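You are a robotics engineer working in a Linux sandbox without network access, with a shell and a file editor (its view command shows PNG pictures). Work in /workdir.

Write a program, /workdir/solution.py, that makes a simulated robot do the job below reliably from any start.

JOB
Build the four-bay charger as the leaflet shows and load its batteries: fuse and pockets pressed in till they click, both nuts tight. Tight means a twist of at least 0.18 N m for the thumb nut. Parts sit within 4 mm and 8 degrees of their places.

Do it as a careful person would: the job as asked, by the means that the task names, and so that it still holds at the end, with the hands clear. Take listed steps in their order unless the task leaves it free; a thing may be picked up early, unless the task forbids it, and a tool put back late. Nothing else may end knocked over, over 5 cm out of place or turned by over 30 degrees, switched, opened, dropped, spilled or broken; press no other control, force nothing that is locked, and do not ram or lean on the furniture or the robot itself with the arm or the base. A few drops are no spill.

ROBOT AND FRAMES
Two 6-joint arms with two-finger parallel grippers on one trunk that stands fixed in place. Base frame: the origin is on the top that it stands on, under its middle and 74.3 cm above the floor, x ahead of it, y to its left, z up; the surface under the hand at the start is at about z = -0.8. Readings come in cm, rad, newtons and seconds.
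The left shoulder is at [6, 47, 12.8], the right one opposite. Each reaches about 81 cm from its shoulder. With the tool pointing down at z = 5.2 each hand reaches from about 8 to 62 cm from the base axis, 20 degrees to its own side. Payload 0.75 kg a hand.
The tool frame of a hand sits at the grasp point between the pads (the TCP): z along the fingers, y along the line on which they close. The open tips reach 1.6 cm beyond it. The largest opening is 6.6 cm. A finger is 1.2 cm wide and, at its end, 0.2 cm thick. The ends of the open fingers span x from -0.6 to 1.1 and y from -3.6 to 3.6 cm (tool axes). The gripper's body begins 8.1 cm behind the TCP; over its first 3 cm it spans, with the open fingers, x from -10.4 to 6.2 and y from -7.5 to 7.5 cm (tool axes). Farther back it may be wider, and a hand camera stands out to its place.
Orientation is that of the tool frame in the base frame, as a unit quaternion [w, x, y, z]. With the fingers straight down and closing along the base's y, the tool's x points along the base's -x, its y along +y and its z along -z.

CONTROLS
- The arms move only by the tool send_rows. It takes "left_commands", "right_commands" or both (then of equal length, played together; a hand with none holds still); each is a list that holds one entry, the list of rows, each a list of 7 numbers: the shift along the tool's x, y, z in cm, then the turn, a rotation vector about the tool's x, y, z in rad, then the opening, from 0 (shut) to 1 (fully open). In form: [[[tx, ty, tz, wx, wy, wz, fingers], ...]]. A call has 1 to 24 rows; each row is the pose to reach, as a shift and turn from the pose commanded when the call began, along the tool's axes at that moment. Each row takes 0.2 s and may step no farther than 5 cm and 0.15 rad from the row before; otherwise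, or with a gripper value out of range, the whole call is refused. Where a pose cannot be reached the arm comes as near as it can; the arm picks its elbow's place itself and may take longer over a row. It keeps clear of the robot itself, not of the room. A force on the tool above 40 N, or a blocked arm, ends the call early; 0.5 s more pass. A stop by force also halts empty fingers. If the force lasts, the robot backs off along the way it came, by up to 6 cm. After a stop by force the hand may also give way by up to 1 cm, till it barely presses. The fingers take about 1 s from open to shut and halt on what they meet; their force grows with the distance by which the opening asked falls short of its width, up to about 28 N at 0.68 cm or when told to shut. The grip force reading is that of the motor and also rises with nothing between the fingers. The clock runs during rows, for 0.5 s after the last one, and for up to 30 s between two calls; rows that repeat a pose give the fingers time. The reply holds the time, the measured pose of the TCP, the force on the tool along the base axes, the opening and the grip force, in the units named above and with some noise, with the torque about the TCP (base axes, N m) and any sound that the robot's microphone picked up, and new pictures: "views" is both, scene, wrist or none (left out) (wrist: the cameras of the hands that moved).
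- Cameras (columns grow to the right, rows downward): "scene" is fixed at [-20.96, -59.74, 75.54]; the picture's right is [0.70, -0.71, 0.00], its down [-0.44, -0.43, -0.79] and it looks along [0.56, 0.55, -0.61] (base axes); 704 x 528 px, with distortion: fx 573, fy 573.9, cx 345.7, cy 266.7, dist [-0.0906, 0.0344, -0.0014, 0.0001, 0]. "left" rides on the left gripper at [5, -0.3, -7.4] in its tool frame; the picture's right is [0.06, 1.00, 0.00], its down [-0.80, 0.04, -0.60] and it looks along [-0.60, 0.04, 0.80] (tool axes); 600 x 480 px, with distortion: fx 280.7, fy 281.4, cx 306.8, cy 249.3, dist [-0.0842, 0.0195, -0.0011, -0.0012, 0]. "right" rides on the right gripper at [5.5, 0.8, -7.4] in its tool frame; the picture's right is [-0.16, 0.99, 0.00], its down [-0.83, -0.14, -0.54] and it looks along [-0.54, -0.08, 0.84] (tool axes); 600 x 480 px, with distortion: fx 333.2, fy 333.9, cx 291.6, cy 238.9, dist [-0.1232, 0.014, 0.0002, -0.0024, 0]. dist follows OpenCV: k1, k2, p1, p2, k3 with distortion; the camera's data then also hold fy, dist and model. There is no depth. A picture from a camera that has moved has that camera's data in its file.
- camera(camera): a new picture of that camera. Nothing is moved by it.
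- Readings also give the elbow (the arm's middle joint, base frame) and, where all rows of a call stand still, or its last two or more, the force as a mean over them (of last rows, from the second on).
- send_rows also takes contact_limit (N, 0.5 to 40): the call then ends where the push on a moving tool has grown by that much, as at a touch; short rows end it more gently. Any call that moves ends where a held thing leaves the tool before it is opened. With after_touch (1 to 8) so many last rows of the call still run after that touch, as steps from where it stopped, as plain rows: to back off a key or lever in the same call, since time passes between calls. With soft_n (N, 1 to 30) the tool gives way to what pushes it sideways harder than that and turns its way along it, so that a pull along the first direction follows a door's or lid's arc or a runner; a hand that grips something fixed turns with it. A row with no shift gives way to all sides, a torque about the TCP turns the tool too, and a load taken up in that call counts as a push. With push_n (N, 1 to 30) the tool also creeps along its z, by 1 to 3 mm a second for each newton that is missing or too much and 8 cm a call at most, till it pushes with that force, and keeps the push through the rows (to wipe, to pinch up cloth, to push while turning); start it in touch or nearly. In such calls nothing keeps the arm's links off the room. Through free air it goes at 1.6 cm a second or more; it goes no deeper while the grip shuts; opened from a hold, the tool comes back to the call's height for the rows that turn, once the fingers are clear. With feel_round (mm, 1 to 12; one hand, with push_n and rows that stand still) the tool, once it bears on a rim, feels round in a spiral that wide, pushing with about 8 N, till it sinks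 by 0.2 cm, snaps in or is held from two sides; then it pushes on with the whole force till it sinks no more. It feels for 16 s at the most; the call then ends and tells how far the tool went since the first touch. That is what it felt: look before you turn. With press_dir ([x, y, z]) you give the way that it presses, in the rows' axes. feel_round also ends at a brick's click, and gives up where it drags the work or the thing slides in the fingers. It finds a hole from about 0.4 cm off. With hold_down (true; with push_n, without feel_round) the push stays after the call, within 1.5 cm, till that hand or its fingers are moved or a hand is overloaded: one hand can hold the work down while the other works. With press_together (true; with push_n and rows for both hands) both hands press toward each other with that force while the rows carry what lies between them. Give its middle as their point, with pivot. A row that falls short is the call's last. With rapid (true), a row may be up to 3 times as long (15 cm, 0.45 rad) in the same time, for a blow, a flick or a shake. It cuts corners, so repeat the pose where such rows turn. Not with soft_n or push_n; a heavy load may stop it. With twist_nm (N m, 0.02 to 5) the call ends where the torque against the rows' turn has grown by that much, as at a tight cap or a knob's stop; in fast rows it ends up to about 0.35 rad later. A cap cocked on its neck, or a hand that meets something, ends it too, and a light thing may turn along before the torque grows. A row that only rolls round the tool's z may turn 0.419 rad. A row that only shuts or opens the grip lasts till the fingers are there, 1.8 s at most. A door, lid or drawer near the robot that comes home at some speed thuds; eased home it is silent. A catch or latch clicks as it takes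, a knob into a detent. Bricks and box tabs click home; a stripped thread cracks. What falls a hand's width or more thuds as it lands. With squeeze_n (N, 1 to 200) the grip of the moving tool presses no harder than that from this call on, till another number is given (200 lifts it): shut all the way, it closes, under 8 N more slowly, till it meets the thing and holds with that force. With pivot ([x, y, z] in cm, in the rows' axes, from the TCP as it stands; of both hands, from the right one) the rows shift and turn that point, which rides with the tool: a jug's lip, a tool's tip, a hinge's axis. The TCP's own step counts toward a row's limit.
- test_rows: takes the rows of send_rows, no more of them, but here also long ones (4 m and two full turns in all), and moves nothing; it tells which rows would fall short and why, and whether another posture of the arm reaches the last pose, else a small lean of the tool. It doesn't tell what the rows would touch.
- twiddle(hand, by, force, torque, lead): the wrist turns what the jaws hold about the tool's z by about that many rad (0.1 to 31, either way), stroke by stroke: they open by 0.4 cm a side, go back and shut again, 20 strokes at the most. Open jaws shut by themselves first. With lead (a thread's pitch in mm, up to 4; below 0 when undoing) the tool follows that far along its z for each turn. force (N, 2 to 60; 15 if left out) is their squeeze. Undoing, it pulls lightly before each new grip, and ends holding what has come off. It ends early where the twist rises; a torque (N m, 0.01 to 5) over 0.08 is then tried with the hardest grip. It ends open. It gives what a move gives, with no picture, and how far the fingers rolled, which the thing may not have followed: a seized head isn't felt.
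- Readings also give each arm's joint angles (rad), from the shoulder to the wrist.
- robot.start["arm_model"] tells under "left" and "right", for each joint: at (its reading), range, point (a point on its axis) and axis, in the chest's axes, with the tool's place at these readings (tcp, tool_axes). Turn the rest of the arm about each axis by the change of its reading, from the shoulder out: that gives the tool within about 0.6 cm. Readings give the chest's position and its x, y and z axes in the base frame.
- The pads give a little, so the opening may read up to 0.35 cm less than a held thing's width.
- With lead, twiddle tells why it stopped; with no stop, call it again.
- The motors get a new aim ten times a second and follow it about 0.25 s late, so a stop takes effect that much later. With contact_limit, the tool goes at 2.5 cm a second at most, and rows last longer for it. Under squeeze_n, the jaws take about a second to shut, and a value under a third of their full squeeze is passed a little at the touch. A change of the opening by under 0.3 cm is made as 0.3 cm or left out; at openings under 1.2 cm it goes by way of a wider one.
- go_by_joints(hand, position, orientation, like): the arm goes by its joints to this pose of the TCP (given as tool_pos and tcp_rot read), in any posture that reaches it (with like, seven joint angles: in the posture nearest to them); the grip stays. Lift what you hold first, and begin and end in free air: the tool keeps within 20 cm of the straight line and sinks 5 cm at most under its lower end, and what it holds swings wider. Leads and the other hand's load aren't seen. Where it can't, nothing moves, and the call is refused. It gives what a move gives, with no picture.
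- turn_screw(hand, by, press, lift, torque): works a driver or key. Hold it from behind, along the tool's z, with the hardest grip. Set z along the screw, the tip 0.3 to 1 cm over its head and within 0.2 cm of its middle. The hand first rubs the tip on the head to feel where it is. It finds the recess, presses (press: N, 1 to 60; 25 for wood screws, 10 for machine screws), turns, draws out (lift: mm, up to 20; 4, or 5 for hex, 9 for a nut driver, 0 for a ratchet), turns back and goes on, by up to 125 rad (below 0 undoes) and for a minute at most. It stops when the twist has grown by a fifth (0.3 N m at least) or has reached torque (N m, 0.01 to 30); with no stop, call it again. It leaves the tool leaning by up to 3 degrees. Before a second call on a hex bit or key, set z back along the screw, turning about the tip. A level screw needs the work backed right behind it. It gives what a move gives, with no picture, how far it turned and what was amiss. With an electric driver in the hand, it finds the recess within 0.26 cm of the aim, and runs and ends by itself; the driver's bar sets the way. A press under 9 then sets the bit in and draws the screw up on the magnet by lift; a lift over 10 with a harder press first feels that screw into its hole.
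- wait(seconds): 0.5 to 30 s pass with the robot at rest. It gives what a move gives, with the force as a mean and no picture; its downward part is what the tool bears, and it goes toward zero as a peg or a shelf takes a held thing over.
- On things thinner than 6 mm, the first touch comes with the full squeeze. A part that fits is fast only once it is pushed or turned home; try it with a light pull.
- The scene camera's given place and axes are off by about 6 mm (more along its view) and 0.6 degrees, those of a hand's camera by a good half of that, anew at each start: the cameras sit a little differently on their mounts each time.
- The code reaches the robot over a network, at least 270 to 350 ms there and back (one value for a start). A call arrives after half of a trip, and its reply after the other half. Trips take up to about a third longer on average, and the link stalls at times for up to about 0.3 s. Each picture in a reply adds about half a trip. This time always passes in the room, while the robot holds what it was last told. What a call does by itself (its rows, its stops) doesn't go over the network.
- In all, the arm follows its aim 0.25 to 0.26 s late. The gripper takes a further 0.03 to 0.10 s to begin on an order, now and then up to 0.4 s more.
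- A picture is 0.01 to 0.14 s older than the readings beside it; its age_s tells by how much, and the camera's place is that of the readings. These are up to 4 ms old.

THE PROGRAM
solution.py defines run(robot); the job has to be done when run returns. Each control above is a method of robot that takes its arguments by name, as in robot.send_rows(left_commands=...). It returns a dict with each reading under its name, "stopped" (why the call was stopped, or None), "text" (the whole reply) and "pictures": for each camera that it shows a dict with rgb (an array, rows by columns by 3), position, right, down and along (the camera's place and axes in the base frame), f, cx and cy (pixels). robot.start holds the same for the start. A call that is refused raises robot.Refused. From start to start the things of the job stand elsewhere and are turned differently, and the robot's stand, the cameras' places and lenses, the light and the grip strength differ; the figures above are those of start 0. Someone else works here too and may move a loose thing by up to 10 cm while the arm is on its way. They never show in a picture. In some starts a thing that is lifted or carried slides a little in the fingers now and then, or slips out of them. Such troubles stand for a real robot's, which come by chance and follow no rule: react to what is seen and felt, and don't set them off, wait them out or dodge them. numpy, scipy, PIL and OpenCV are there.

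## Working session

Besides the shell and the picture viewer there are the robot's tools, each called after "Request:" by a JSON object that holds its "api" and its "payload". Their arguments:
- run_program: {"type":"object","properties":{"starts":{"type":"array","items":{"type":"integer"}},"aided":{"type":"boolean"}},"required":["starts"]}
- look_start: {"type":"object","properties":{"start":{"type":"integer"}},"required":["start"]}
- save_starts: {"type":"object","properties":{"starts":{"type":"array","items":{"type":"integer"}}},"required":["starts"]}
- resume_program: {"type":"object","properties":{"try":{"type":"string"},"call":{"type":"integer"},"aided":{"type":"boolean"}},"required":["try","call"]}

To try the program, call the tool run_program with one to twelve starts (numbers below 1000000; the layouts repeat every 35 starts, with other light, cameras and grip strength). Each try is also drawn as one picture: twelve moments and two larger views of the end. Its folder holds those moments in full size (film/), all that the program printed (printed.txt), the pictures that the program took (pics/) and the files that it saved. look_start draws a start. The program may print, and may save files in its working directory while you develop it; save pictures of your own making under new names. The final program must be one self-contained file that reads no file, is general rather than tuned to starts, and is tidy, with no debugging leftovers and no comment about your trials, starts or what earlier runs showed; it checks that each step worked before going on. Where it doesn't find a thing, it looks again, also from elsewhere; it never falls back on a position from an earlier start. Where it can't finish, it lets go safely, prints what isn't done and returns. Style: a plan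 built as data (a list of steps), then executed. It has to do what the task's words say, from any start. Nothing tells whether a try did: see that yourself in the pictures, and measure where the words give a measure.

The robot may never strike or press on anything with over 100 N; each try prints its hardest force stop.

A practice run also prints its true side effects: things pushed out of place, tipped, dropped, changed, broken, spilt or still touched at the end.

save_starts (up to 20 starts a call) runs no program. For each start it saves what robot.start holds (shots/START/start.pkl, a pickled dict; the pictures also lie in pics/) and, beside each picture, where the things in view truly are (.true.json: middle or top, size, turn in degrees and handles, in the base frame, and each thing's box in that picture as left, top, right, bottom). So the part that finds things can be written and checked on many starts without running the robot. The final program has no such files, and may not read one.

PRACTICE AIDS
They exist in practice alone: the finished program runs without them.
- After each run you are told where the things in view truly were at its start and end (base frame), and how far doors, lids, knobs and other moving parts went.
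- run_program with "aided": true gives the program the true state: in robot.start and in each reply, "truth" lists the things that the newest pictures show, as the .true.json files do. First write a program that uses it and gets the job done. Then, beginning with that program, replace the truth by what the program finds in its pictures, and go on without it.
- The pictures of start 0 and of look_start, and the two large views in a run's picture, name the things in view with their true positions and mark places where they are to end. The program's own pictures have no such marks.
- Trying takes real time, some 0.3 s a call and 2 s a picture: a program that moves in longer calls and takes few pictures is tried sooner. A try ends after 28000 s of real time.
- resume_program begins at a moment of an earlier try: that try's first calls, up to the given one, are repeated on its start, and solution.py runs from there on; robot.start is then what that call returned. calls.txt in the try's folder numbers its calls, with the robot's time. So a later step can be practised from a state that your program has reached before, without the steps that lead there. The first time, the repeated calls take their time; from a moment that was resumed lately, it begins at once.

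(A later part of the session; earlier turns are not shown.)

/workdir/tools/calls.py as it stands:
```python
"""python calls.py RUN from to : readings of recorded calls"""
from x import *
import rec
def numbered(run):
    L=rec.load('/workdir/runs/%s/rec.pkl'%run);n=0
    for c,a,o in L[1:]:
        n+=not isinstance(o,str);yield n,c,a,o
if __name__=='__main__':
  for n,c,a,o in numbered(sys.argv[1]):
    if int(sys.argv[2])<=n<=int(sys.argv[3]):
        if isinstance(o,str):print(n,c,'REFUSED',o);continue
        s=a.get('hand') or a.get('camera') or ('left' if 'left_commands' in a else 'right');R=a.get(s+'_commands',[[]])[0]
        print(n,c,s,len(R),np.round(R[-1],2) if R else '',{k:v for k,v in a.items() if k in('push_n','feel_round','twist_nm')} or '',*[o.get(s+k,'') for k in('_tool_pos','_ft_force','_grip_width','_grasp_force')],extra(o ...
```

```bash
cd /workdir; cat src/k_grips.py src/l_survey.py
```

```text
# --------------------------------------------------------------------------
# Choosing grips, and places to set a thing down for a new grip
# --------------------------------------------------------------------------

BACK_OFF = 5.0         # cm along the fingers from where a thing is looked at to its grip
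STEEPEST = 72 * DEG    # how far the fingers may lean from the vertical

# Where the fingertips may pinch: point, closing axis, width, and how unwelcome that grip is.
PINCH_SITES = {
    CARD: [((0, 0, 2.8), X, 0.8, 0), ((0, 0, 3.3), X, 0.8, 0.4), ((0, 0, 0.6), X, 0.7, 2)]
    + [((x, 0, 0.6), Y, 4.6, 3) for x in (-0.25, 0, 0.25)] + [((0, y, 2.4), X, 0.16, 2) for y in (-1.8, 1.8)]
    + [((x, 0, z), Y, 4.6, 6) for x in (-0.3, 0.3) for z in (2.0, 3.2)]
    + [((0, y, 2.0), Z, 4.0, 6) for y in (-1, 0, 1)],
    SUPPLY: [((x, 0, 2.1), Y, 4.0, abs(x) / 2) for x in (-2.8, -1.5, 0, 1.5, 2.8)]
    + [((x, 0, 1.7), Z, 3.4, 1) for x in (-2.5, 0, 2.5)],
    FAN: [((0, 0, 2.8), Y, 4.0, 0), ((0, 0, 3.1), X, 1.2, 0.5), ((0, 0, 2.0), X, 1.2, 2)]
    + [((x, 0, 2.0), axis, 4.0, 1.5) for x in (-0.2, 0.2) for axis in (Y, Z)],
    CAPACITOR: [((0, 0, 2.5), X, 2.0, 0), ((0, 0, 1.7), X, 2.0, 1.5), ((0, 0, 1.75), Z, 3.5, 3)],
    FUSE: [((0, y, 2.4), X, 0.84, 1.6 * y ** 2) for y in (-1.0, -0.6, 0, 0.6, 1.0)]
    + [((x, y, 1.69), Z, 3.38, 4 * abs(x)) for x in (-0.3, 0, 0.3) for y in (-0.5, 0.5)]
    + [((x, 0, 2.4), Y, 2.9, 0) for x in (-0.3, 0.3)],
    COVER: [((0, 0, 6.2), Y, 1.23, 0)],
    NUT: [((0, 0, 0.8), X, 2.33, 0), ((0, 0, 1.15), X, 2.33, 1.5), ((0, 0, 0.8), Z, 1.6, 3)],
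    POCKET: [((x, 0, 2.2), Y, 2.27, abs(x) / 2) for x in (-2.4, -1.6, -0.8, 0, 0.8, 1.6, 2.4)]
    + [((x, 0, 1.715), Z, 3.43, abs(x) / 8) for x in (-2.0, -1.0, 0, 1.0, 2.0)],
    PACK: [((0, 0, 5.7), Y, 1.46, 0)] + [((0, 0, z), X, 5.9, 4) for z in (2.5, 3.7, 5.0)]
    + [((x, 0, z), Y, 1.46, 3) for x in (-1.6, 1.6) for z in (1.5, 3.7, 5.7)],
}


@dataclass
class Move:
    """One carry: the arm, the tool's pose in the thing's frame, the width held, and where the thing goes."""
    arm: Arm
    grip: np.ndarray
    width: float
    target: np.ndarray
    cost: float
    final: bool
    skew: float    # rad by which the pads stand askew to the faces that they shut on


class Grips:
    """All the grips on a kind of thing."""

    def __init__(self, kind, size, arm):
        own, found = Clutter([boxes_at(np.eye(4), kind.middles * size, kind.halves * size)]), []
        for point, axis, width, cost in PINCH_SITES[kind]:
            start = X if abs(axis[2]) > 0.9 else -Z
            for closing, pitch in itertools.product((axis, -axis), np.arange(0, 360, 7.5) * DEG):
                along = rot(axis * pitch) @ start
                grip = pose(np.array(point) * size, np.stack([np.cross(closing, along), closing, along], 1))
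                found.append((grip @ pose(-PINCH * (kind is not NUT, 1, 1)), width * size, cost))
        found = [(twin @ grip, width, cost) for grip, width, cost in found
                 if own.gaps(placed_balls(grip, arm.hand_balls(width + 0.8))).min() > 0.1
                 for twin in kind.twins[:6 if kind.round else 1]]
        self.poses, self.widths, self.costs = (np.array(column) for column in zip(*found))
        self.skews = np.zeros(len(found))

    def add(self, poses, widths, skew=0.0):
        """Grips that serve for the first carry alone."""
        self.poses, self.widths = np.concatenate([self.poses, poses]), np.append(self.widths, widths)
        self.costs = np.append(self.costs, [np.inf] * len(poses))
        self.skews = np.append(self.skews, [skew] * len(poses))


def stances(kind):
    """The poses, for size 1, in which a thing stands on a floor, each with the slope at which it would tip."""
    found = []
    for turn in FACES_DOWN[:1] if kind is COVER else FACES_DOWN:
        corners = (kind.model.corners - kind.model.middle) @ rot(turn).T
        height = -corners[:, 2].min()
        sole = corners[corners[:, 2] < 0.05 - height, :2]
        found.append((pose(height * Z, rot(turn)) @ pose(-kind.model.middle),
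                      max(min(sole.max(0).min(), -sole.min(0).max()) / height, 0.17 * kind.round)))
    return found


class Planner:
    """Finds the next carry that brings a thing toward its seat."""

    HOPELESS = 20

    def __init__(self, world, thing, shunned=(), askew=False):
        self.world, self.thing, self.arms = world, thing, world.rig.arms
        self.grips = Grips(thing.kind, world.belief.size, self.arms[0])
        self.clutter = world.clutter(but=thing)
        self.beside = Clutter([self.clutter.boxes], terrain=self.clutter.terrain)
        holders = np.array([arm.held is thing for arm in self.arms])
        if holders.any():
            self.grips.add([inverse(thing.frame.local.value)], self.arms[holders.argmax()].width)
            self.taking = np.where(holders[:, None] & np.isinf(self.grips.costs), 0.0, np.inf)
        else:
            sunk = max(-world.raised(thing.kind, thing.pose), 0)
            unwelcome = np.append(self.grips.costs, self.add_skewed() if askew else [])
            self.taking = self.costs(shifted(thing.pose, sunk * Z)[None], 3.0)[:, 0] + unwelcome
        failures = np.zeros_like(self.taking)
        for move in shunned:
            failures[self.arms.index(move.arm)] += np.abs(self.grips.poses - move.grip).max((1, 2)) < 0.3
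        self.taking += 1.5 * failures
        self.keeping = self.taking + 3 * holders.any() * failures    # for going straight to the seat

    def add_skewed(self):
        """Adds grips from above that lean sideways, for a thing that no square grip gets at; returns their costs."""
        grips, costs = self.grips, []
        steep = np.flatnonzero((self.thing.pose @ grips.poses)[:, 2, 2] < -0.8)
        for skew in np.array([-17, -10, 10, 17]) * DEG:
            lean = pose(PINCH - 0.1 * Z, rot(skew * X)) @ pose(-PINCH)
            grips.add(grips.poses[steep] @ lean, grips.widths[steep] + 0.4 * abs(skew), skew)
            costs += list(grips.costs[steep] + 10 * abs(skew))
        return costs

    def costs(self, places, lift, wanted=None, steepest=STEEPEST):
        """How awkward each grip is for each arm (arm x place x grip); infinite where it cannot be done."""
        tilts = np.arccos(np.clip(-places[:, 2, :3] @ self.grips.poses[:, :3, 2].T, -1, 1))
        costs, daring = np.full((2, *tilts.shape), np.inf), 0.25 * self.world.terrain.doubt
        for number, arm in enumerate(self.arms):
            place, grip = np.nonzero((tilts < steepest) & (True if wanted is None else np.isfinite(wanted[number])))
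            at = places[place] @ self.grips.poses[grip]
            angles = arm.chain.solve(np.array([at, at @ pose(-BACK_OFF * Z), shifted(at, lift * Z)]))
            room = arm.chain.room(angles - arm.joints.offset.value).min(0)
            swing = np.abs(angles - angles[0]).max((0, 2))
            for width in np.unique(self.grips.widths):
                some = np.flatnonzero((room > 0.08) & (swing < 0.6) & (np.abs(angles[0, :, 3]) < 2.0)
                                      & (self.grips.widths[grip] == width))
                hand = arm.hand_balls(min(width + 0.9, FULL_OPENING))
                balls = np.concatenate([placed_balls(at[some], hand), arm.limb_balls(angles[0, some])], 1)
                spare = ((self.clutter.gaps(balls) + 0.05 + daring) / (0.12 + 0.25 * balls[..., 3])).min(1)
                some, spare = some[spare > 1], spare[spare > 1]
                clear = (arm.gaps(angles[1:, some], self.clutter, width + 0.9, loaded=False) > 0.3 - daring).all(0)
                some, spare = some[clear], spare[clear]
                balls = placed_balls(at[some], hand)
                cramping, gap = self.cramping(balls), self.beside.gaps(balls).min(1)
                shut = self.beside.gaps(placed_balls(at[some], arm.hand_balls(width))).min(1)
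                crowding = np.where(shut < np.minimum(gap, 0.15) - 0.02 - daring, np.inf, 0.3 / np.clip(gap, 0.25, 1.2))
                costs[number, place[some], grip[some]] = (
                    (tilts[place[some], grip[some]] / (45 * DEG)) ** 2 + 1.5 / np.minimum(spare, 2.4)
                    + 0.1 / np.minimum(room[some], 0.4) + swing[some] + 0.2 * angles[0, some, 3] ** 2
                    + (norm(at[some, :3, 3] - arm.chain.shoulder) / 70) ** 4 + crowding - 0.25
                    + (cramping if wanted is None else np.where(cramping > 0, np.inf, 0)))
        return costs

    def move(self, totals, places, final=False):
        """The cheapest carry with a grip that the robot will take."""
        while True:
            arm, place, grip = np.unravel_index(np.argmin(totals), totals.shape)
            move = Move(self.arms[arm], self.grips.poses[grip], self.grips.widths[grip], places[place],
                        totals[arm, place, grip], final, self.grips.skews[grip])
            tool = self.thing.pose @ move.grip
            cramped = self.cramping(placed_balls(tool, move.arm.hand_balls(FULL_OPENING))) > 0
            if np.isinf(move.cost) or move.arm.held or not cramped or move.arm.may_reach(tool):
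                return move
            totals[arm, :, grip] = self.taking[arm, grip] = np.inf

    def cramping(self, balls):
        """By how much the balls are nearer than 4 cm to the robot's feet."""
        return Clutter.FAR - Clutter([self.world.feet]).gaps(balls + (0, 0, 0, 4 - Clutter.FAR)).min(-1)

    def stopovers(self, count):
        """Random poses in which the thing stands on a free part of the bench, and how unwelcome they are."""
        kind, size, random = self.thing.kind, self.world.belief.size, self.world.rig.random
        steady = [(pose(where[:3, 3] * size, where[:3, :3]), slope) for where, slope in stances(kind) if slope > 0.16]
        chosen = random.integers(len(steady), size=8 * count)
        floors = np.tile(pose(self.world.floor * Z), (len(chosen), 1, 1))
        floors[:, :2, 3] = random.uniform((8, -36), (52, 50), (len(chosen), 2))
        floors[:, :3, :3] = spins(2, random.uniform(0, 2 * math.pi, len(chosen)))
        places, slopes = floors @ np.array([steady[k][0] for k in chosen]), np.array([steady[k][1] for k in chosen])
        free = self.beside.gaps(placed_balls(places, dots(kind.shell * size))).min(1) > 2.5
        costs = 0.3 / slopes + norm((places - self.thing.pose)[:, :3, 3]) / 80
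        return places[free][:count], costs[free][:count]

    def roundabout(self, onward):
        """The costs of going on with each grip, if the thing may be set down and taken anew twice more."""
        places, wobbles = self.stopovers(240)
        costs = self.costs(places, 3.0, np.tile(self.grips.costs, (2, 1)))
        for _ in range(2):
            standing = 2 + wobbles + (costs + onward[:, None]).min((0, 2))
            onward = np.minimum(onward, (costs + standing[:, None]).min(1) + self.grips.costs)
        return onward

    def detour(self, onward):
        """The best carry to a stopover; where no grip leads on, it had best stand upright in the middle."""
        places, wobbles = self.stopovers(900)
        setting = self.taking[:, None] + self.costs(places, 3.0, self.taking) + wobbles[:, None]
        remaining = 3 * self.HOPELESS + norm(places[:, :2, 3] - (25, 0)) / 5 + 4 * (1 - places[:, 2, 2])
        useful = np.isfinite(setting).any((0, 2))
        leading_on = (onward[:, None] + self.costs(places[useful], 3.0, onward)).min((0, 2))
        remaining[useful] = np.minimum(remaining[useful], leading_on)
        return self.move(setting + remaining[:, None], places)

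    def poses_at(self, points, slant):
        """Random poses of the tool, with the fingertips at the points and the fingers leaning by up to `slant`."""
        bearings, rolls, tilts = self.world.rig.random.uniform(0, (2 * math.pi, 2 * math.pi, slant), points.shape).T
        tools = np.tile(np.eye(4), (len(points), 1, 1))
        tools[:, :3, :3], tools[:, :3, 3] = spins(2, bearings) @ spins(1, math.pi - tilts) @ spins(2, rolls), points
        return tools @ pose(-PINCH)

    def ease(self, arm, tools, ways):
        """How freely the arm gets through the ways from each of the poses; below 0 where it does not."""
        angles = arm.chain.solve(np.array([shifted(tools, way) for way in ways]))
        room = np.minimum(arm.chain.room(angles - arm.joints.offset.value) - 0.08, 2.0 - np.abs(angles[..., 3])).min(0)
        swing = np.abs(angles - angles[0]).max((0, 2))
        gaps = arm.gaps(angles, self.clutter, arm.width * bool(arm.held), loaded=False).min(0)
        return np.min([room, 0.8 - swing, gaps - 0.2, np.full(len(tools), 0.3)], 0)

    def lay_by(self, arm):
        """The pose from which the held thing can be lowered onto the bench with most room about it."""
        radius = self.thing.body.radius
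        places = self.world.rig.random.uniform((10, -36, self.world.floor), (50, 50, self.world.floor), (1500, 3))
        tools = self.poses_at(places + min(1.6 * radius + 1.5, 8.5) * Z, 0)
        room = self.beside.gaps(dots(places) + (0, 0, 0, radius + 5)) - norm(places - self.thing.body.middle) / 15
        return tools[np.argmax(room + 100 * np.minimum(self.ease(arm, tools, (0 * Z, -2 * Z)), 0.1))]

    def drag(self):
        """An arm, the pose of its shut fingers over the thing, and the way along which they drag it into the open."""
        body, ways = self.thing.body, 4 * spins(2, np.arange(0, 360, 15) * DEG) @ X
        shell = body.points(self.thing.kind.shell)
        gaps = self.beside.gaps(dots(shell + np.linspace(0 * ways, ways, 9)[:, :, None]))
        clear = gaps.min((0, 2)) > min(gaps[0].min(), 0.2) - 0.3
        way = ways[np.argmax(gaps[-1].mean(1) + 9 * clear + 0.05 * ways @ unit(28 * X - body.middle))]
        tools = self.poses_at(np.tile((*body.middle[:2], shell[:, 2].max() + 0.7), (600, 1)), 45 * DEG)
        eases = np.array([self.ease(arm, tools, (BACK_OFF * Z, 0 * Z, way / 2, way)) for arm in self.arms])
        arm, best = np.unravel_index(np.argmax(eases * tools[:, 2, 2] ** 2), eases.shape)
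        if not clear.any() or eases[arm, best] < 0:
            raise Trouble("it cannot be dragged into the open")
        return self.arms[arm], tools[best], way

    def plan(self, seats, lift, steepest):
        """The first carry of the best way to one of the seats; failing that, a carry to a more open place."""
        seating = np.where(self.grips.skews, np.inf, 1.5 * self.costs(seats, lift, steepest=steepest))
        best = self.move(self.keeping[:, None] + seating, seats, final=True)
        onward = seating.min(1) + self.grips.costs
        for enough in (9, 14, 16, self.HOPELESS, 2 * self.HOPELESS, 3 * self.HOPELESS):
            if best.cost > enough and np.isfinite(seating).any() and np.isfinite(self.taking).any():
                onward = self.roundabout(onward) if enough > self.HOPELESS else onward
                best = min(best, self.detour(onward), key=lambda move: move.cost)
        return best


# --------------------------------------------------------------------------
# Looking round the bench
# --------------------------------------------------------------------------

class Lookout:
    """Moves the hand cameras about to find things."""

    def __init__(self, world):
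        self.world, self.rig = world, world.rig

    def park(self, arm):
        home = HOME - 0.1 * np.sign(arm.chain.shoulder[1]) * np.eye(6)[0]
        try:
            if stride(arm.joints.true, home) > 6:
                arm.travel(home, self.world.clutter(arm, arm.held))
        except Trouble as trouble:
            print(f"One arm is not drawn in: {trouble}.")

    def withdraw(self, arm, thing):
        """Takes a hand up from a thing, after the other arm has made room."""
        self.park(self.rig.other(arm))
        try:
            arm.rise(self.world.clutter(arm, thing))
        except Trouble as trouble:
            print(f"One hand is not lifted clear: {trouble}.")

    def go(self, arm, angles):
        self.park(self.rig.other(arm))
        arm.travel(angles, self.world.clutter(arm, arm.held))

    def tour(self, arm, points, distances, count):
        """Views of the points from several sides."""
        self.park(self.rig.other(arm))
        window = Window(arm, arm.fingers_seen(FULL_OPENING))
        return self.visit(arm, covering_views(arm, window, points, distances, self.world.clutter(arm), count))

    def visit(self, arm, stops):
        arm.opening, views = FULL_OPENING, []
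        for angles in stops:
            try:
                arm.travel(angles, self.world.clutter(arm))
                views.append(arm.look())
            except Trouble as trouble:
                print(f"One view is left out: {trouble}.")
        return views

    def look_across(self, arm, thing, count, reserved=()):
        """Low views of a thing's broad side, from outside the balls that are reserved for the other arm."""
        window, model = Window(arm, arm.fingers_seen(FULL_OPENING)), thing.kind.model
        points = thing.body.points(self.rig.random.choice(thing.kind.shell, 16))
        across = thing.pose[:3, np.argmin((model.high - model.low)[:2])] * (not thing.kind.round)
        return self.visit(arm, side_views(arm, window, points, across, self.world.clutter(arm, None, reserved),
                                          self.world.clutter(arm, thing, margin=0), count))

    def sweep(self, count):
        """Views of the whole bench."""
        views = []
        for arm in self.rig.free_arms:
            ys = range(-6, 70, 4) if arm.side == "left" else range(-58, 8, 4)
            points = [(x, y, 2.0) for x in range(0, 68, 4) for y in ys if x > 15 or not 37 < abs(y) < 58]
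            views += self.tour(arm, np.array(points), (25, 40), count)
        return views

    def nearest_arm(self, spot):
        return min(self.rig.free_arms,
                   key=lambda arm: norm(arm.chain.shoulder - spot) + 0.3 * norm(arm.tool.pose[:3, 3] - spot))

    def look_about(self, spot):
        """Views of the bench round a spot, and the corners of that area."""
        corners = np.clip(spot[:2] + [[-16], [16]], *BENCH)
        points = [(x, y, 2.0) for x, y in itertools.product(*np.linspace(corners[0] + 4, corners[1] - 4, 7).T)]
        return self.tour(self.nearest_arm(spot), np.array(points), (22, 32), 7), corners

    def study(self, thing, guesses):
        """Looks at a thing from several sides; returns whether it is found near one of the guesses."""
        arm, points, views = self.nearest_arm(thing.body.middle), thing.body.points(thing.kind.shell), []
        if len(self.rig.free_arms) == 2:
            views = self.tour(arm, points, np.array([13, 20]) + thing.body.radius, 2)
        return self.world.study(thing, views + self.look_across(arm, thing, 5 - len(views)), guesses)

    def find_work(self):
        world = self.world
        views, corners = self.look_about(world.chassis.body.middle)
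        world.chassis.frame.loosen(SHOVED)
        if len(world.calibrate(views, 0.52)) < 2:
            world.follow_work(views, corners)
            world.calibrate(views, 0.45)

    def find(self, kind, hint, least, seats):
        """Looks for a missing thing: about the hint, then all over the bench, then about the likeliest spots."""
        world, missing, spots = self.world, self.world.missing(kind), [None] if hint is None else [hint, None]
        finds, seen = [], []
        while spots and not (finds and world.credit(max(finds, key=lambda find: find.score)) > least):
            spot = spots.pop(0)
            views, corners = (self.sweep(12), BENCH) if spot is None else self.look_about(spot)
            more = world.usual_finds(kind, views, corners, seats)
            more += world.fallen(missing[0], views, world.perches(kind, corners))
            finds, seen = finds + list(filter(world.credit, more)), seen + views
            if spot is None:
                places = np.array([find.pose[:3, 3] for find in more])
                spots += list(distinct(places, np.array([world.credit(find) for find in more]), np.eye(3) / 10, 2))
        world.accept(finds, least)
        for thing in set(missing) - set(world.missing(kind)):
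            world.read_marks(thing, seen)
        world.map_terrain(seen)

    def survey(self):
        """Calibrates the arms on the chassis, finds the parts and maps what else stands about."""
        world, belief = self.world, self.rig.belief
        views = self.sweep(15)
        world.spot_chassis(views)
        for arm in self.rig.arms[::-1]:
            views += self.tour(arm, world.chassis.body.points(CHASSIS.middles), (22, 40), 5)
        unknown = belief.covariance.copy()
        world.calibrate(views, 0.58)
        belief.covariance = 0.3 * unknown
        world.calibrate(views, 0.58)
        world.place_studs()
        world.take_stock(views)
        world.map_terrain(views)
        self.complete_stock(views)

    def complete_stock(self, views):
        self.world.take_stock(views)
        for pack in self.world.loose(PACK):
            self.world.read_marks(pack, views)

    def review(self):
        """Looks anew where the work and the loose parts are."""
        self.find_work()
        views = self.sweep(15)
        for part in [thing for kind in PINCH_SITES for thing in self.world.loose(kind)]:
            if not self.world.study(part, views, [part.pose]):
                self.world.lose(part)
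        self.complete_stock(views)
        self.world.map_terrain(views)
```

```bash
cd /workdir; ls runs | tail -14; cd tools; cat sm.sh; ./sm.sh 056_start64 290 480 | cut -c1-220 | head -90
```

```text
055_start57
055_start92
056_start55
056_start56
056_start57
056_start58
056_start59
056_start60
056_start61
056_start62
056_start63
056_start64
056_start65
056_start66
#!/bin/bash
# sm.sh RUN from to: carries, drops and troubles only
grep -E "DROP|STEP|CARRY|!!|search|DRAG|INSIST" /workdir/runs/$1/log.txt | sed -E 's/ +/ /g; s/\[ /[/g; s/ \]/]/g; s/([0-9])\.([] ])/\1\2/g' | cut -c1-${W:-130} | awk -v a=${2:-0} -v b=${3:-99999} '$1>=a && $1<=b'
 292 STEP 5
 294 CARRY capacitor right final from [1 -7] tilt 30 30 w2.08 cost 9.5
 306 DROP capacitor [3 -8 8]
 309 !! The capacitor: it slipped in the fingers.
 327 search 0.68 [4 -6 -0] [-0.5 0.9 -0] T[3 4 -4] t90 | 0.68 [4 -6 -0] [-0.5 0.9 -0] T[3 3 -4] t90
 327 !! The capacitor: no grip brings it to its seat.
 328 !! The capacitor: no grip brings it to its seat.
 344 search 0.72 [4 -6 -0] [-0.9 0.5 0] T[2 2 -6] t90 | 0.71 [4 -6 -0] [-0.5 -0.9 0] T[2 2 -6] t90
 344 !! The capacitor: no grip brings it to its seat.
 345 !! The capacitor: no grip brings it to its seat.
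 345 DRAG
 345 !! The capacitor: it cannot be dragged into the open.
 345 !! The capacitor: no grip brings it to its seat.
 345 !! The capacitor: no grip brings it to its seat.
 345 !! The capacitor: no grip brings it to its seat.
 361 search 0.70 [4 -6 -0] [0.5 0.9 -0] T[3 4 -5] t90 | 0.69 [4 -6 -0] [-0.9 0.5 -0] T[2 3 -5] t90
 361 !! The capacitor: no grip brings it to its seat.
 362 DRAG
 362 !! The capacitor: it cannot be dragged into the open.
 362 !! The capacitor: no grip brings it to its seat.
 376 search 0.65 [4 -6 -0] [0.9 -0.5 0] T[3 2 -7] t90 | 0.63 [4 -6 -0] [-0 1 0] T[2 3 -6] t90
 433 !! One arm is not drawn in: the left arm finds no clear way.
 465 search 
 465 search 
 465 search 
 465 !! REVIEWED []
 465 !! The capacitor: no grip brings it to its seat.
 465 !! The capacitor: no grip brings it to its seat.
 465 !! The capacitor: no grip brings it to its seat.
 465 !! One arm is not drawn in: the left arm finds no clear way.
```

```bash
cd /workdir; cat src/m_work.py src/n_run.py
```

```text
# --------------------------------------------------------------------------
# The plan, and fitting one part
# --------------------------------------------------------------------------

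@dataclass(frozen=True)
class Step:
    """One part: its kind, what it goes onto, its seat there, the seat's depth, and how it is made fast."""
    kind: Kind
    base: Kind
    seat: tuple
    depth: float
    fastening: str = "lower"
    approach: float = 2.5    # cm above the rim from which it comes straight down
    which: int = 0           # which one of the bases of that kind
    lean: float = 6.0        # degrees by which it may lean in its seat
    stand: "Step" = None     # where it can be stood for a new grip, if it cannot stand on the bench


PLAN = [
    *(Step(CARD, CHASSIS, (*seat, PLATE), 0.97) for seat in CARD_SEATS),
    Step(SUPPLY, CHASSIS, (*SUPPLY_SEAT, PLATE), 0.76),
    Step(CAPACITOR, CHASSIS, (*CAPACITOR_SEAT, PLATE), 0.89),
    Step(FAN, CHASSIS, (*FAN_SEAT, PLATE), 0.96),
    Step(FUSE, CHASSIS, (*FUSE_SEAT, PLATE), 1.17, "press", stand=Step(FUSE, HOLDER, (0, 0, RACK_FLOOR), 1.0, lean=18)),
    Step(COVER, CHASSIS, (0, 0, PLATE), 1.3, approach=7.5),
    *(Step(NUT, STUD, (0, 0, 0), 1.3, "screw", 3.8, which) for which in range(len(STUDS))),
    *(Step(POCKET, COVER, (*bay, COVER_TOP - POCKET_FOOT), POCKET_FOOT, "press") for bay in BAYS),
    *(Step(PACK, COVER, (*bay, COVER_TOP - POCKET_FOOT + POCKET_FLOOR), 2.17) for bay in BAYS),
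]


class Fitting:
    """Carries out one step of the plan."""

    TRIES = 30
    UPRIGHT = 18 * DEG
    EMPTY = 0.08   # cm between fingers that hold nothing
    TIGHT = 0.3    # N m on a nut; the job's 0.18 and a margin for the friction in the reading
    THREAD = 20    # rad that a nut turns at the least from the stud's tip to its seat
    PLAY = spread((0.1, 0.04, 0.1), (1, 2, 1))      # how a thing may sit in the fingers that have just shut on it
    SLIDE = spread((0.15, 0.01, 0.15), (0.3, 3, 0.3))     # how it may have slid there since the last look
    NUDGE = spread((0.15, 0.15, 0), (0, 0, 0.7))    # how the work may have slid on the bench

    def __init__(self, lookout, step):
        self.lookout, self.world, self.rig, self.step = lookout, lookout.world, lookout.rig, step
        self.base = self.world.present(step.base)[step.which]
        self.thing = self.move = self.arm = self.watcher = self.doubted = None
        self.shunned, self.clicks, self.work_lost, self.spun = [], self.rig.clicks, False, 0.0
        self.setbacks = self.misses = 0    # in all, and since the thing was last moved

    # ---- where things are

    @property
    def seat(self):
        return self.base.pose @ pose(np.array(self.step.seat) * self.rig.belief.size)

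    @property
    def rim(self):
        return self.step.depth * self.rig.belief.size

    @property
    def target(self):
        return self.seat if self.move.final else self.move.target

    @property
    def height(self):
        return self.thing.pose[2, 3] - self.target[2, 3]

    @property
    def foot(self):
        """The middle of the held thing's underside, in the tool's frame."""
        return self.thing.frame.local.value[:3, 3]

    @property
    def heel(self):
        """How far above the seat the highest point of the thing's underside is."""
        shell = self.thing.kind.shell
        return self.thing.body.points(shell[shell[:, 2] < 0.01])[:, 2].max() - self.seat[2, 3]

    @property
    def straight(self):
        return angle(self.thing.pose[:3, 2], Z) < self.step.lean * DEG

    @property
    def upright(self):
        return angle(self.move.grip[:3, 2], -Z) < self.UPRIGHT

    @property
    def entered(self):
        offset = between(nearest_twin(self.thing, self.seat), self.thing.pose)
        return (norm(offset[:2]) < min(0.2 * self.thing.body.radius, 0.6) and -1 < offset[2] < self.rim - 0.17
                and norm(offset[3:]) < 30 * DEG)

    @property
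    def seated(self):
        return norm(between(self.seat, self.thing.pose)[:3]) < 0.3 and self.straight and self.heel < 0.45

    @property
    def work(self):
        return self.world.work if self.base.fitted else self.base

    @property
    def footing(self):
        """The frame by which the work stands on the bench."""
        return (self.world.chassis if self.base.fitted else self.base).frame

    @property
    def loose(self):
        return self.world.loose(self.step.kind)

    @property
    def hemmed_in(self):
        return self.misses > 4 and self.loose and not (self.arm and (self.arm.held or self.entered))

    @property
    def steepest(self):
        """How far the fingers may lean at the seat: a nut is turned, and a started part pressed home, from above."""
        if self.step.fastening == "screw":
            return 4 * DEG
        return self.UPRIGHT if self.step.fastening == "press" and self.thing and self.entered else STEEPEST

    def above(self, height):
        """The tool's pose at which the held thing is so far above its target."""
        return shifted(self.target, height * Z) @ inverse(self.thing.frame.local.value)

    def opening_at(self, tool):
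        """The opening that leaves the fingers most room between the thing and its neighbours."""
        clutter = self.world.clutter(but=self.thing)
        openings = np.minimum(self.move.width + np.array([2.0, 1.6, 1.2, 0.9, 0.7]), FULL_OPENING)
        return max(openings, key=lambda opening: round(min(
            (opening - self.move.width) / 2, clutter.gaps(placed_balls(tool, self.arm.hand_balls(opening))).min()), 1))

    def views(self):
        return [arm.look() for arm in (self.watcher, self.arm) if arm]

    def sees(self, views, thing, leniency=0.0):
        """In how many of the views the thing is found where it should be; the cover's edges are faint."""
        least, fewest = {COVER: (0.33, 25), STUD: (0.55, 10), NUT: (0.42, 12)}.get(thing.kind, (0.42, 25))
        return sum(bool(self.world.sight(view, thing, least - leniency, fewest)) for view in views)

    def sees_load(self, views, slid=1.0):
        for wider, leniency in ((slid, 0.0), (9, 0.09)):
            self.thing.frame.loosen(wider * self.SLIDE, self.arm.tool.pose @ pose(PINCH))
            if self.sees(views, self.thing, leniency):
                return True
        return False

    def look_at_load(self, views, slid=1.0):
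        if not self.sees_load(views, slid):
            raise Trouble("it is not to be seen in the fingers")

    def sees_work(self, views):
        """The cover may hide the chassis, and what shows of that under a lowered cover misleads."""
        covering = self.step.kind is COVER
        if not (covering and self.height < self.rim):
            self.work_lost = not self.sees(views[::-1], self.work) and not covering
        if self.base.kind is STUD and self.arm.held and self.height > self.rim + 0.3 and not self.work_lost:
            if not self.sees(views, self.base) and self.watcher:
                self.base.frame.loosen(self.NUDGE)
                self.sees(views, self.base)
        return not self.work_lost

    def look_at_work(self, views):
        if not self.sees_work(views):
            raise Trouble("the work is not where it was")

    def look_at_both(self, slid=1.0):
        views = self.views()
        self.look_at_work(views)
        self.look_at_load(views, slid)

    def call_watcher(self):
        """Has the other hand look on from the side, from where a thing's height and lean show best."""
        arm, other, seated = self.arm, self.rig.other(self.arm), self.above(0)
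        reserved = [arm.balls(arm.angles_for(tool)) for tool in (arm.tool.pose, seated, seated @ pose(-BACK_OFF * Z))]
        views = self.lookout.look_across(other, self.base if self.step.kind is COVER else self.thing, 1, reserved)
        self.thing.frame.loosen(self.SLIDE, arm.tool.pose @ pose(PINCH))
        self.work_lost &= not self.sees(views, self.work)
        self.watcher = other if self.sees(views, self.thing) else None
        if not self.watcher:
            self.lookout.park(other)
        elif self.step.kind is PACK and not self.world.read_marks(self.thing, views):
            raise Trouble("it is the wrong way round")

    # ---- the parts of a carry

    def grasp(self):
        arm, thing, move = self.arm, self.thing, self.move
        arm.opening = self.opening_at(thing.pose @ move.grip)
        self.lookout.go(arm, arm.angles_for(thing.pose @ move.grip @ pose(-BACK_OFF * Z)))
        views, expected = [arm.look()], thing.body.middle
        if not self.sees(views, thing) or norm(thing.body.middle - expected) > 0.9:
            self.world.lose(thing)
            raise Trouble("it is not where it was")
        if self.setbacks and thing.kind.round and not self.entered and not self.world.read_marks(thing, views):
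            raise Trouble("it is upside down")
        for neighbour in self.loose:
            if 0 < norm(neighbour.body.middle - thing.body.middle) < 3.2:
                self.sees(views, neighbour)
        tool = thing.pose @ move.grip
        arm.opening = self.opening_at(tool)
        near = tool @ pose(-0.6 * BACK_OFF * Z)
        arm.glide(near)
        arm.settle(arm.angles_for(near), PINCH, (arm.opening - move.width) / 8)
        arm.glide(tool, 0.5)
        if arm.tool.pose[2, 3] > tool[2, 3] + 0.6:
            raise Trouble("the fingers came down on something")
        self.shut_at(tool)
        self.seize()

    def shut_at(self, tool, tolerance=0.12):
        arm, width = self.arm, self.move.width
        short = arm.tool.pose[2, 3] - tool[2, 3]
        if short > tolerance and not arm.borne:
            arm.dip(PINCH, short)
        if arm.borne:
            arm.relax()
        arm.set_opening(0)
        if abs(arm.width + 0.1 - width) > 0.2 + 0.06 * width:
            arm.set_opening(self.opening_at(tool))
            self.world.lose(self.thing)
            raise Trouble("the fingers did not get hold of it")

    def seize(self):
        """The fingers centre the thing and square it up; along their pads it stays as it was."""
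        pinch, grip = self.arm.tool.pose @ pose(PINCH), self.move.grip @ pose(PINCH)
        offset = between(pinch, self.thing.pose @ grip) * (1, 0, 1, 0, 1, 0) + (0, 0, 0, self.move.skew / 2, 0, 0)
        play = self.PLAY + spread(0, self.move.skew / 2 / DEG)
        self.thing.frame.put(self.arm.tool, pinch @ nudge(offset) @ inverse(grip), play, pinch)
        self.arm.held, self.misses = self.thing, 0

    def lift(self):
        self.arm.glide(shifted(self.arm.tool.pose, 3 * Z), 0.5)
        self.look_at_load(self.views())

    def set_down(self):
        arm = self.arm
        self.lookout.go(arm, arm.angles_for(self.above(3)))
        self.look_at_load(self.views())
        if self.step.kind in (PACK, CARD, FAN):
            self.call_watcher()
        for height in (1.2, 0.3, 0):
            if not arm.borne:
                arm.glide(self.above(height), 0.3)
        if not arm.borne:
            arm.dip(self.foot, max(self.height, 0) + 0.1)
        if self.height > 0.3 and not arm.borne:
            arm.dip(self.foot, 0.3)
        if self.height > 0.7:
            raise Trouble("something is in the way where it was to stand")
        self.release(self.rig.belief.table)
        aside = (self.thing.pose - self.target)[:3, 3] * (1, 1, 0)
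        self.thing.frame.put(self.rig.belief.table, shifted(self.target, aside), RESTING)

    def insert(self):
        """Lines the thing up over its seat and brings it past the rim."""
        arm, self.spun = self.arm, 0.0
        if self.base.kind is STUD:
            self.world.place_studs()
        self.lookout.go(arm, arm.angles_for(self.above(self.rim + self.step.approach)))
        views = self.views()
        self.sees_work(views)
        seen = self.sees_load(views)
        self.call_watcher()
        if self.work_lost or not (seen or self.watcher):
            raise Trouble("it is not to be seen over its seat")

        def poise():
            return arm.poised(self.above(self.rim), self.foot, 1.0)

        arm.glide(arm.chain.tool(poise()), 0.5)
        arm.settle(poise(), self.foot, 0.08)
        self.look_at_both(0.1)
        arm.settle(poise(), self.foot, 0.04)
        if arm.borne:
            raise Trouble("something is in the way over its seat")
        self.pass_rim()
        self.footing.loosen(self.NUDGE)
        self.look_at_both()
        if not (self.entered and (self.straight or self.heel < self.rim - 0.1)):
            raise Trouble("it came down on the rim")

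    def pass_rim(self):
        """Goes down, and stirs where the thing catches.  A nut would tip in the fingers if it were pushed hard."""
        sturdy, before = self.base.kind is not STUD, self.height
        self.arm.dip(self.foot, max(before - self.rim, 0) + sturdy * max(0.4, 0.28 * self.rim))
        for stir in (0.08, 0.13, 0.2):
            if self.height > self.rim - (0.2 if sturdy else 0.35):
                depth, before = np.clip(before - self.height, 0.12, 0.35), self.height
                self.arm.dip(self.foot, depth, stir)
        if sturdy and not self.entered:
            self.arm.feel_round(8)

    def lower(self):
        self.arm.glide(self.above(-0.15), 0.3)
        if self.height > 0.2:
            self.arm.dip(self.foot, 0.4, 0.12)
        if self.height > 0.2:
            self.arm.feel_round(10)
        self.thing.fast = True

    def press(self):
        """Pushes the thing in lightly; with upright fingers, on till it clicks; after the click, right home."""
        for force in (10, 19, 30) if self.upright else (12,):
            self.arm.push(force)
            self.thing.fast = self.rig.clicks > self.clicks
            if self.thing.fast:
                break
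        if self.thing.fast and self.height > 0.08:
            self.arm.push(12)

    def point_at(self, tool):
        self.arm.set_opening(0)
        self.arm.glide(tool, 0.5)
        self.arm.settle(self.arm.angles_for(tool), PINCH, 0.08)

    def insist(self):
        """What did not click has slid in the fingers.  A fuse has a top on which the fingertips can press instead."""
        arm, thing = self.arm, self.thing
        if thing.kind is FUSE:
            top = self.rim + thing.kind.model.high[2] * self.rig.belief.size
            self.point_at(self.seat @ pose((top + 0.3) * Z, self.move.grip[:3, :3]) @ pose(-PINCH))
            self.press()
            arm.glide(shifted(arm.tool.pose, 3 * Z))
            arm.set_opening(FULL_OPENING / 2)
        if not thing.fast:
            if not self.lookout.study(thing, [shifted(self.seat, self.rim / 2 * Z), thing.pose]):
                self.world.lose(thing)
            raise Trouble("it did not click")

    def regrip(self, roll, point, afresh=False):
        """Takes the nut anew, with the last joint at `roll` and a point of the tool on the nut's axis."""
        arm = self.arm
        arm.set_opening(self.move.width + 1.4)
        if afresh:
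            arm.glide(shifted(arm.tool.pose, 2.5 * Z))
        if not arm.aim_known:
            arm.renew_aim()
        arm.roll(roll - arm.joints.true[5], twist_nm=0.25)
        self.footing.loosen(0.5 * self.NUDGE)
        self.sees([arm.look()], self.work)
        angles = np.append(arm.angles_for(shifted(self.seat @ self.move.grip, 0.1 * Z))[:5], roll)
        tool = arm.chain.tool(angles) @ arm.tool.local.value @ pose(-point)
        arm.glide(tool, 0.5)
        self.shut_at(tool, 0.35)

    def tighten(self, roll):
        """Turns the nut in small steps, past where the pads bite best on its rim; returns the highest twist.
        The hand first goes up, since a fingertip that is caught in the rim feels like a tight nut."""
        arm, pivot, highest = self.arm, PINCH * X, 0.0
        self.regrip(roll, pivot, afresh=True)
        for _ in range(14):
            arm.play([arm.chain.solve(arm.chain.tool(arm.aim) @ pose(pivot) @ turned(0.05 * Z) @ pose(-pivot))])
            highest = max(highest, arm.twist)
            if highest > self.TIGHT or arm.width < self.move.width - 0.3:
                break
        return highest

    def screw(self):
        """Spins the nut down stroke by stroke, and tightens it where it resists."""
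        arm, enough = self.arm, self.TIGHT
        self.let_be(self.base.frame)
        self.thing.frame.put(self.base.frame, self.seat, spread((0.03, 0.03, 0.3), 1))
        self.lookout.park(self.rig.other(arm))
        self.watcher = None
        first, last = arm.free_rolls(arm.joints.true, self.world.clutter(arm, self.thing))
        for _ in range(int(55 / max(last - first, 0.8)) + 8):
            self.regrip(first, 0 * X)
            resisted = arm.roll(last - first, twist_nm=0.12)["stopped"]
            self.spun += arm.joints.true[5] - first
            if arm.width < self.move.width - 0.5:
                raise Trouble("the fingers slid off it")
            if resisted:
                twist = self.tighten(first)
                self.thing.fast = twist > enough and self.spun > self.THREAD
                if self.thing.fast:
                    break
                enough = max(enough - 0.04 * (twist > 0.15), 0.22)
        self.footing.loosen(self.NUDGE)

    def let_be(self, support):
        """From now on the thing goes with what it stands on."""
        self.thing.frame.attach(support)
        self.arm.held, self.arm.joints.load = None, 0.0

    def release(self, support):
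        arm = self.arm
        self.let_be(support)
        arm.relax()
        arm.set_opening(self.opening_at(arm.tool.pose))
        arm.glide(arm.tool.pose @ pose(-BACK_OFF * Z))

    def check(self):
        """A click or a tight thread tells that the thing sits in its seat; else looks, in doubt from several sides."""
        thing, views, felt = self.thing, self.views(), self.seated
        if thing.fast and self.step.fastening != "lower":
            self.sees(views[::-1], self.work)
            thing.frame.put(self.base.frame, nearest_twin(thing, self.seat), spread(0.05, 0.5))
            thing.fitted = True
            return
        lean = 0.67 * self.step.lean / thing.kind.model.radius
        thing.frame.loosen(spread((0.07, 0.07, 0.2 if self.watcher else 0.07), lean))
        self.look_at_work(views)
        if self.sees(views, thing) < len(views) or thing.fast and not (self.seated and (felt or self.watcher)):
            if not self.lookout.study(thing, [self.seat, thing.pose]):
                self.world.lose(thing)
        thing.fitted = thing.found and thing.fast and self.seated

    # ---- the whole step

    def choose(self):
        """The part that is easiest to bring to the seat, and its next carry; first of all one that could topple."""
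        lift, options = self.rim + self.step.approach, []
        loose = sorted(self.loose, key=lambda thing: thing is not self.thing)
        urgent = [thing for thing in loose if self.arm and thing is self.arm.held
                  or norm(thing.body.middle - self.seat[:3, 3]) < thing.body.radius + 3]
        for thing in urgent[:1] or loose:
            started = thing is self.thing and self.entered
            seats = nearest_twin(thing, self.seat)[None] if started else self.seat @ thing.kind.twins
            move = Planner(self.world, thing, self.shunned).plan(seats, lift, self.steepest)
            if math.isinf(move.cost) and self.setbacks > 1:
                move = Planner(self.world, thing, self.shunned, askew=True).plan(seats, lift, self.steepest)
            options += [(move, thing)] * math.isfinite(move.cost)
            if thing is self.thing and move.cost < Planner.HOPELESS:
                break
        if not options:
            self.doubted = loose[0] if loose and self.setbacks % 3 == 2 else None
            raise Trouble("no grip brings it to its seat" if loose else "it is not to be found")
        self.move, self.thing = min(options, key=lambda option: option[0].cost + 8 * self.world.in_slot(option[1]))
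        self.arm = self.move.arm
        if self.move.final:
            twin = inverse(self.move.target) @ self.seat
            self.thing.frame.relabel(twin)
            self.move.grip = inverse(twin) @ self.move.grip

    def carry(self):
        self.watcher = None
        self.choose()
        stand = self.step.stand
        if self.move.cost > Planner.HOPELESS and stand and self.world.present(stand.base) and not self.arm.held:
            Fitting(self.lookout, stand).run()
            self.thing.fast = self.thing.fitted = False
            return
        if not self.arm.held:
            self.grasp()
            if not (self.move.final and self.entered):
                self.lift()
        if not self.move.final:
            self.set_down()
            return
        if not self.entered:
            self.insert()
        getattr(self, self.step.fastening)()
        self.release(self.base.frame)
        if self.step.fastening == "press" and self.upright and not self.thing.fast:
            self.insist()
        self.check()

    def lay_down(self):
        """Lowers what is held, however it sits in the fingers, till it touches a free part of the bench."""
        arm = self.arm
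        if arm.width > self.EMPTY:
            self.lookout.go(arm, arm.angles_for(Planner(self.world, self.thing).lay_by(arm)))
            arm.touch_down()
            self.release(self.rig.belief.table)
        self.let_be(self.rig.belief.table)
        self.world.lose(self.thing)

    def drag(self):
        """Drags a thing that the fingers do not get at into the open."""
        self.misses, self.thing = 0, min(self.loose, key=lambda thing: thing is not self.thing)
        self.arm, tool, way = Planner(self.world, self.thing).drag()
        self.arm.opening = FULL_OPENING / 2
        self.lookout.go(self.arm, self.arm.angles_for(shifted(tool, BACK_OFF * Z)))
        before = self.thing.body.middle
        if self.sees([self.arm.look()], self.thing, 0.05):
            self.point_at(shifted(tool, self.thing.body.middle - before))
            self.arm.push(4, way)
        self.world.lose(self.thing)
        self.recover()

    def recover(self):
        """Gets the hands clear, and finds again whatever has gone astray."""
        arm, thing, doubted, self.doubted = self.arm, self.doubted or self.thing, self.doubted, None
        if arm:
            self.work_lost |= norm(arm.tool.pose[:3, 3] - self.footing.pose[:3, 3]) < 16
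            self.lookout.withdraw(arm, thing)
        if arm and arm.held:
            if doubted or arm.width < self.EMPTY or not (self.sees_load([arm.look()])
                                                         or self.lookout.study(thing, [thing.pose])):
                self.lay_down()
        elif doubted:
            self.world.lose(thing)
        if self.work_lost and self.base.fitted:
            self.lookout.find_work()
        elif self.work_lost:
            self.footing.loosen(SHOVED)
        self.work_lost = False
        if thing and not thing.found or not self.loose:
            least = max(SURE - 0.03 * self.setbacks, DOUBTFUL - 0.03)
            seats = [Fitting(self.lookout, step).seat for step in PLAN if step.kind is self.step.kind]
            self.lookout.find(self.step.kind, thing and thing.body.middle, least, seats)

    def run(self):
        """Carries and recovers in turn; each setback makes it trust the map of unknown things a little less."""
        action = self.carry
        for _ in range(self.TRIES):
            self.world.terrain.doubt = min(0.15 * self.setbacks, 1.0)
            try:
                action()
                action = self.drag if self.hemmed_in else self.carry
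            except FAULTS as trouble:
                print(f"The {self.step.kind.name}: {trouble}.")
                self.shunned += [self.move] * bool(self.move)
                action, self.setbacks, self.misses = self.recover, self.setbacks + 1, self.misses + 1
            if self.thing and self.thing.fitted:
                return
        raise Trouble(f"the {self.step.kind.name} could not be fitted")
# --------------------------------------------------------------------------
# Carrying out the plan
# --------------------------------------------------------------------------

ATTEMPTS = 3    # how often the plan is taken up, each time after a look round the bench


def tidy_up(lookout, fitting):
    """Sets down what a hand still holds, and takes both hands away."""
    for arm in sorted(lookout.rig.arms, key=lambda one: not one.held) * 3:
        try:
            if arm.held:
                fitting.lay_down()
            arm.rise(lookout.world.clutter(arm))
            lookout.park(arm)
        except FAULTS as trouble:
            print(f"While tidying up: {trouble}.")


def run(robot):
    lookout, fitting, waiting = Lookout(World(Rig(robot))), None, list(PLAN)
    for _ in range(ATTEMPTS):
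        look_round = lookout.review if lookout.world.terrain else lookout.survey
        try:
            look_round()
            while waiting:
                fitting = Fitting(lookout, waiting[0])
                fitting.run()
                waiting.pop(0)
        except FAULTS as trouble:
            print(f"Held up: {trouble}.")
        tidy_up(lookout, fitting)
        if not waiting:
            print("The charger is built and loaded.")
            return
    print(f"Not fitted: {', '.join(step.kind.name for step in waiting)}.")
```

```bash
cd /workdir/tools; export OMP_NUM_THREADS=1; cat shots.py | head -30; python3 shots.py 056_start64 3 -5 1 9 309 330; cat rp.py
```

```text
"""python shots.py RUN x y z half call.. : crops about a base point from camera calls"""
from rp import *
run=sys.argv[1];p=np.array(sys.argv[2:5],float);h=float(sys.argv[5]);want=[int(a) for a in sys.argv[6:]];ims=[]
L,_,R=start(run,0)
for n,m,k,o in R.L:
    if isinstance(o,str):continue
    if m!='camera':
        if 'left_joint angles' in o:[a.read(o) for a in L.rig.arms]
        continue
    if n in want or len(want)==2 and want[0]<=n<=want[1]:
        a=L.rig.arms[k['camera']=='right'];im=rec.unpack(o)['pictures'][k['camera']]['rgb'];q=carry(inverse(a.camera.pose),p);c=a.lens.project(q);r=h*300/q[2]
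        if q[2]>2 and 0<c[0]<600 and 0<c[1]<480:
            s=150/r;im=cv2.warpAffine(np.ascontiguousarray(im[...,::-1]),np.array([[s,0,150-s*c[0]],[0,s,150-s*c[1]]]),(300,300),flags=cv2.INTER_CUBIC);cv2.putText(im,str(n),(3,14),0,.5,(0,0,255));ims.append(im)
ims=ims[:8];ims+=[ims[0]*0]*(-len(ims)%4*(len(ims)>4));cv2.imwrite('/workdir/tmp/a.png',np.vstack([np.hstack(ims[i:i+4]) for i in range(0,len(ims),4)]))
"""offline replay from a checkpoint: L,k,R=start(run,step); stops with End at call `until`"""
from calls import *
class End(Exception):pass
class Play:
    class Refused(Exception):pass
    def __init__(s,run,until=1e9):s.L=list(numbered(run));s.n=0;s.until=until;s.i=None;s.start=rec.unpack(rec.load('/workdir/runs/%s/rec.pkl'%run)[0][2])
    def __getattr__(s,c):
        def g(**a):
            if s.i is None:s.i=min([i+1 for i,e in enumerate(s.L) if e[0]==s.n] or [0])
            if s.n>=s.until or s.i>=len(s.L):raise End()
            n,m,_,o=s.L[s.i];s.i+=1;assert m==c,(n,m,c);s.n=n
            if isinstance(o,str):raise s.Refused(o)
            s.last=o;return rec.unpack(o)
        return g
def start(run,step,until=1e9):
    R=Play(run,until);L,k=restore(glob.glob('/workdir/runs/%s/ck_%d_*.pkl'%(run,step))[0],R);return L,k,R
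def upto(run,step,until):
    L,k,R=start(run,step,until);F=Fitting(L,PLAN[k])
    try:F.run()
    except End:pass
    return F
def wrap(cls,name,fn):
    g=getattr(cls,name)
    def w(s,*a,**k):r=g(s,*a,**k);fn(s,r,*a,**k);return r
    setattr(cls,name,w)
def terrain_map(W,k=7):
    H=W.terrain.heights;im=cv2.applyColorMap(np.clip(H*9,0,255).astype(np.uint8),cv2.COLORMAP_JET);im[H==0]=255
    im=cv2.resize(im,None,fx=k,fy=k,interpolation=cv2.INTER_NEAREST)
    for t in W.things:
        if t.found:cv2.polylines(im,[cv2.convexHull((((t.body.points(t.kind.model.corners)[:,:2]-Terrain.CELLS[0,0]+.5)*k)[:,::-1]).astype(np.int32))],True,(0,0,0),1)
    return np.ascontiguousarray(im[::-1,::-1])
def why(W,t):
    P=Planner(W,t);print(t.kind.name,t.pose[:3,3],'taking',np.isfinite(P.taking).sum(1),P.taking.min(1))
    tools=t.pose@P.grips.poses
    for k in np.argsort(tools[:,2,2])[:12:2]:
      for a in W.rig.arms:
        q=a.chain.solve(tools[k]);b=np.vstack([placed_balls(tools[k],a.hand_balls(P.grips.widths[k]+.9)),a.limb_balls(q)]);g=W.terrain.gaps(b);g2=Clutter([P.clutter.boxes]).gaps(b)
        if a.chain.room(q)>-.1:print('  ',a.side,'room %.2f terrain %.2f(%d) boxes %.2f(%d) floor %.2f'%(a.chain.room(q),g.min(),g.argmin(),g2.min(),g2.argmin(),(b[:,2]-b[:,3]-W.floor).min()))
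Arm.aim_age=0
```

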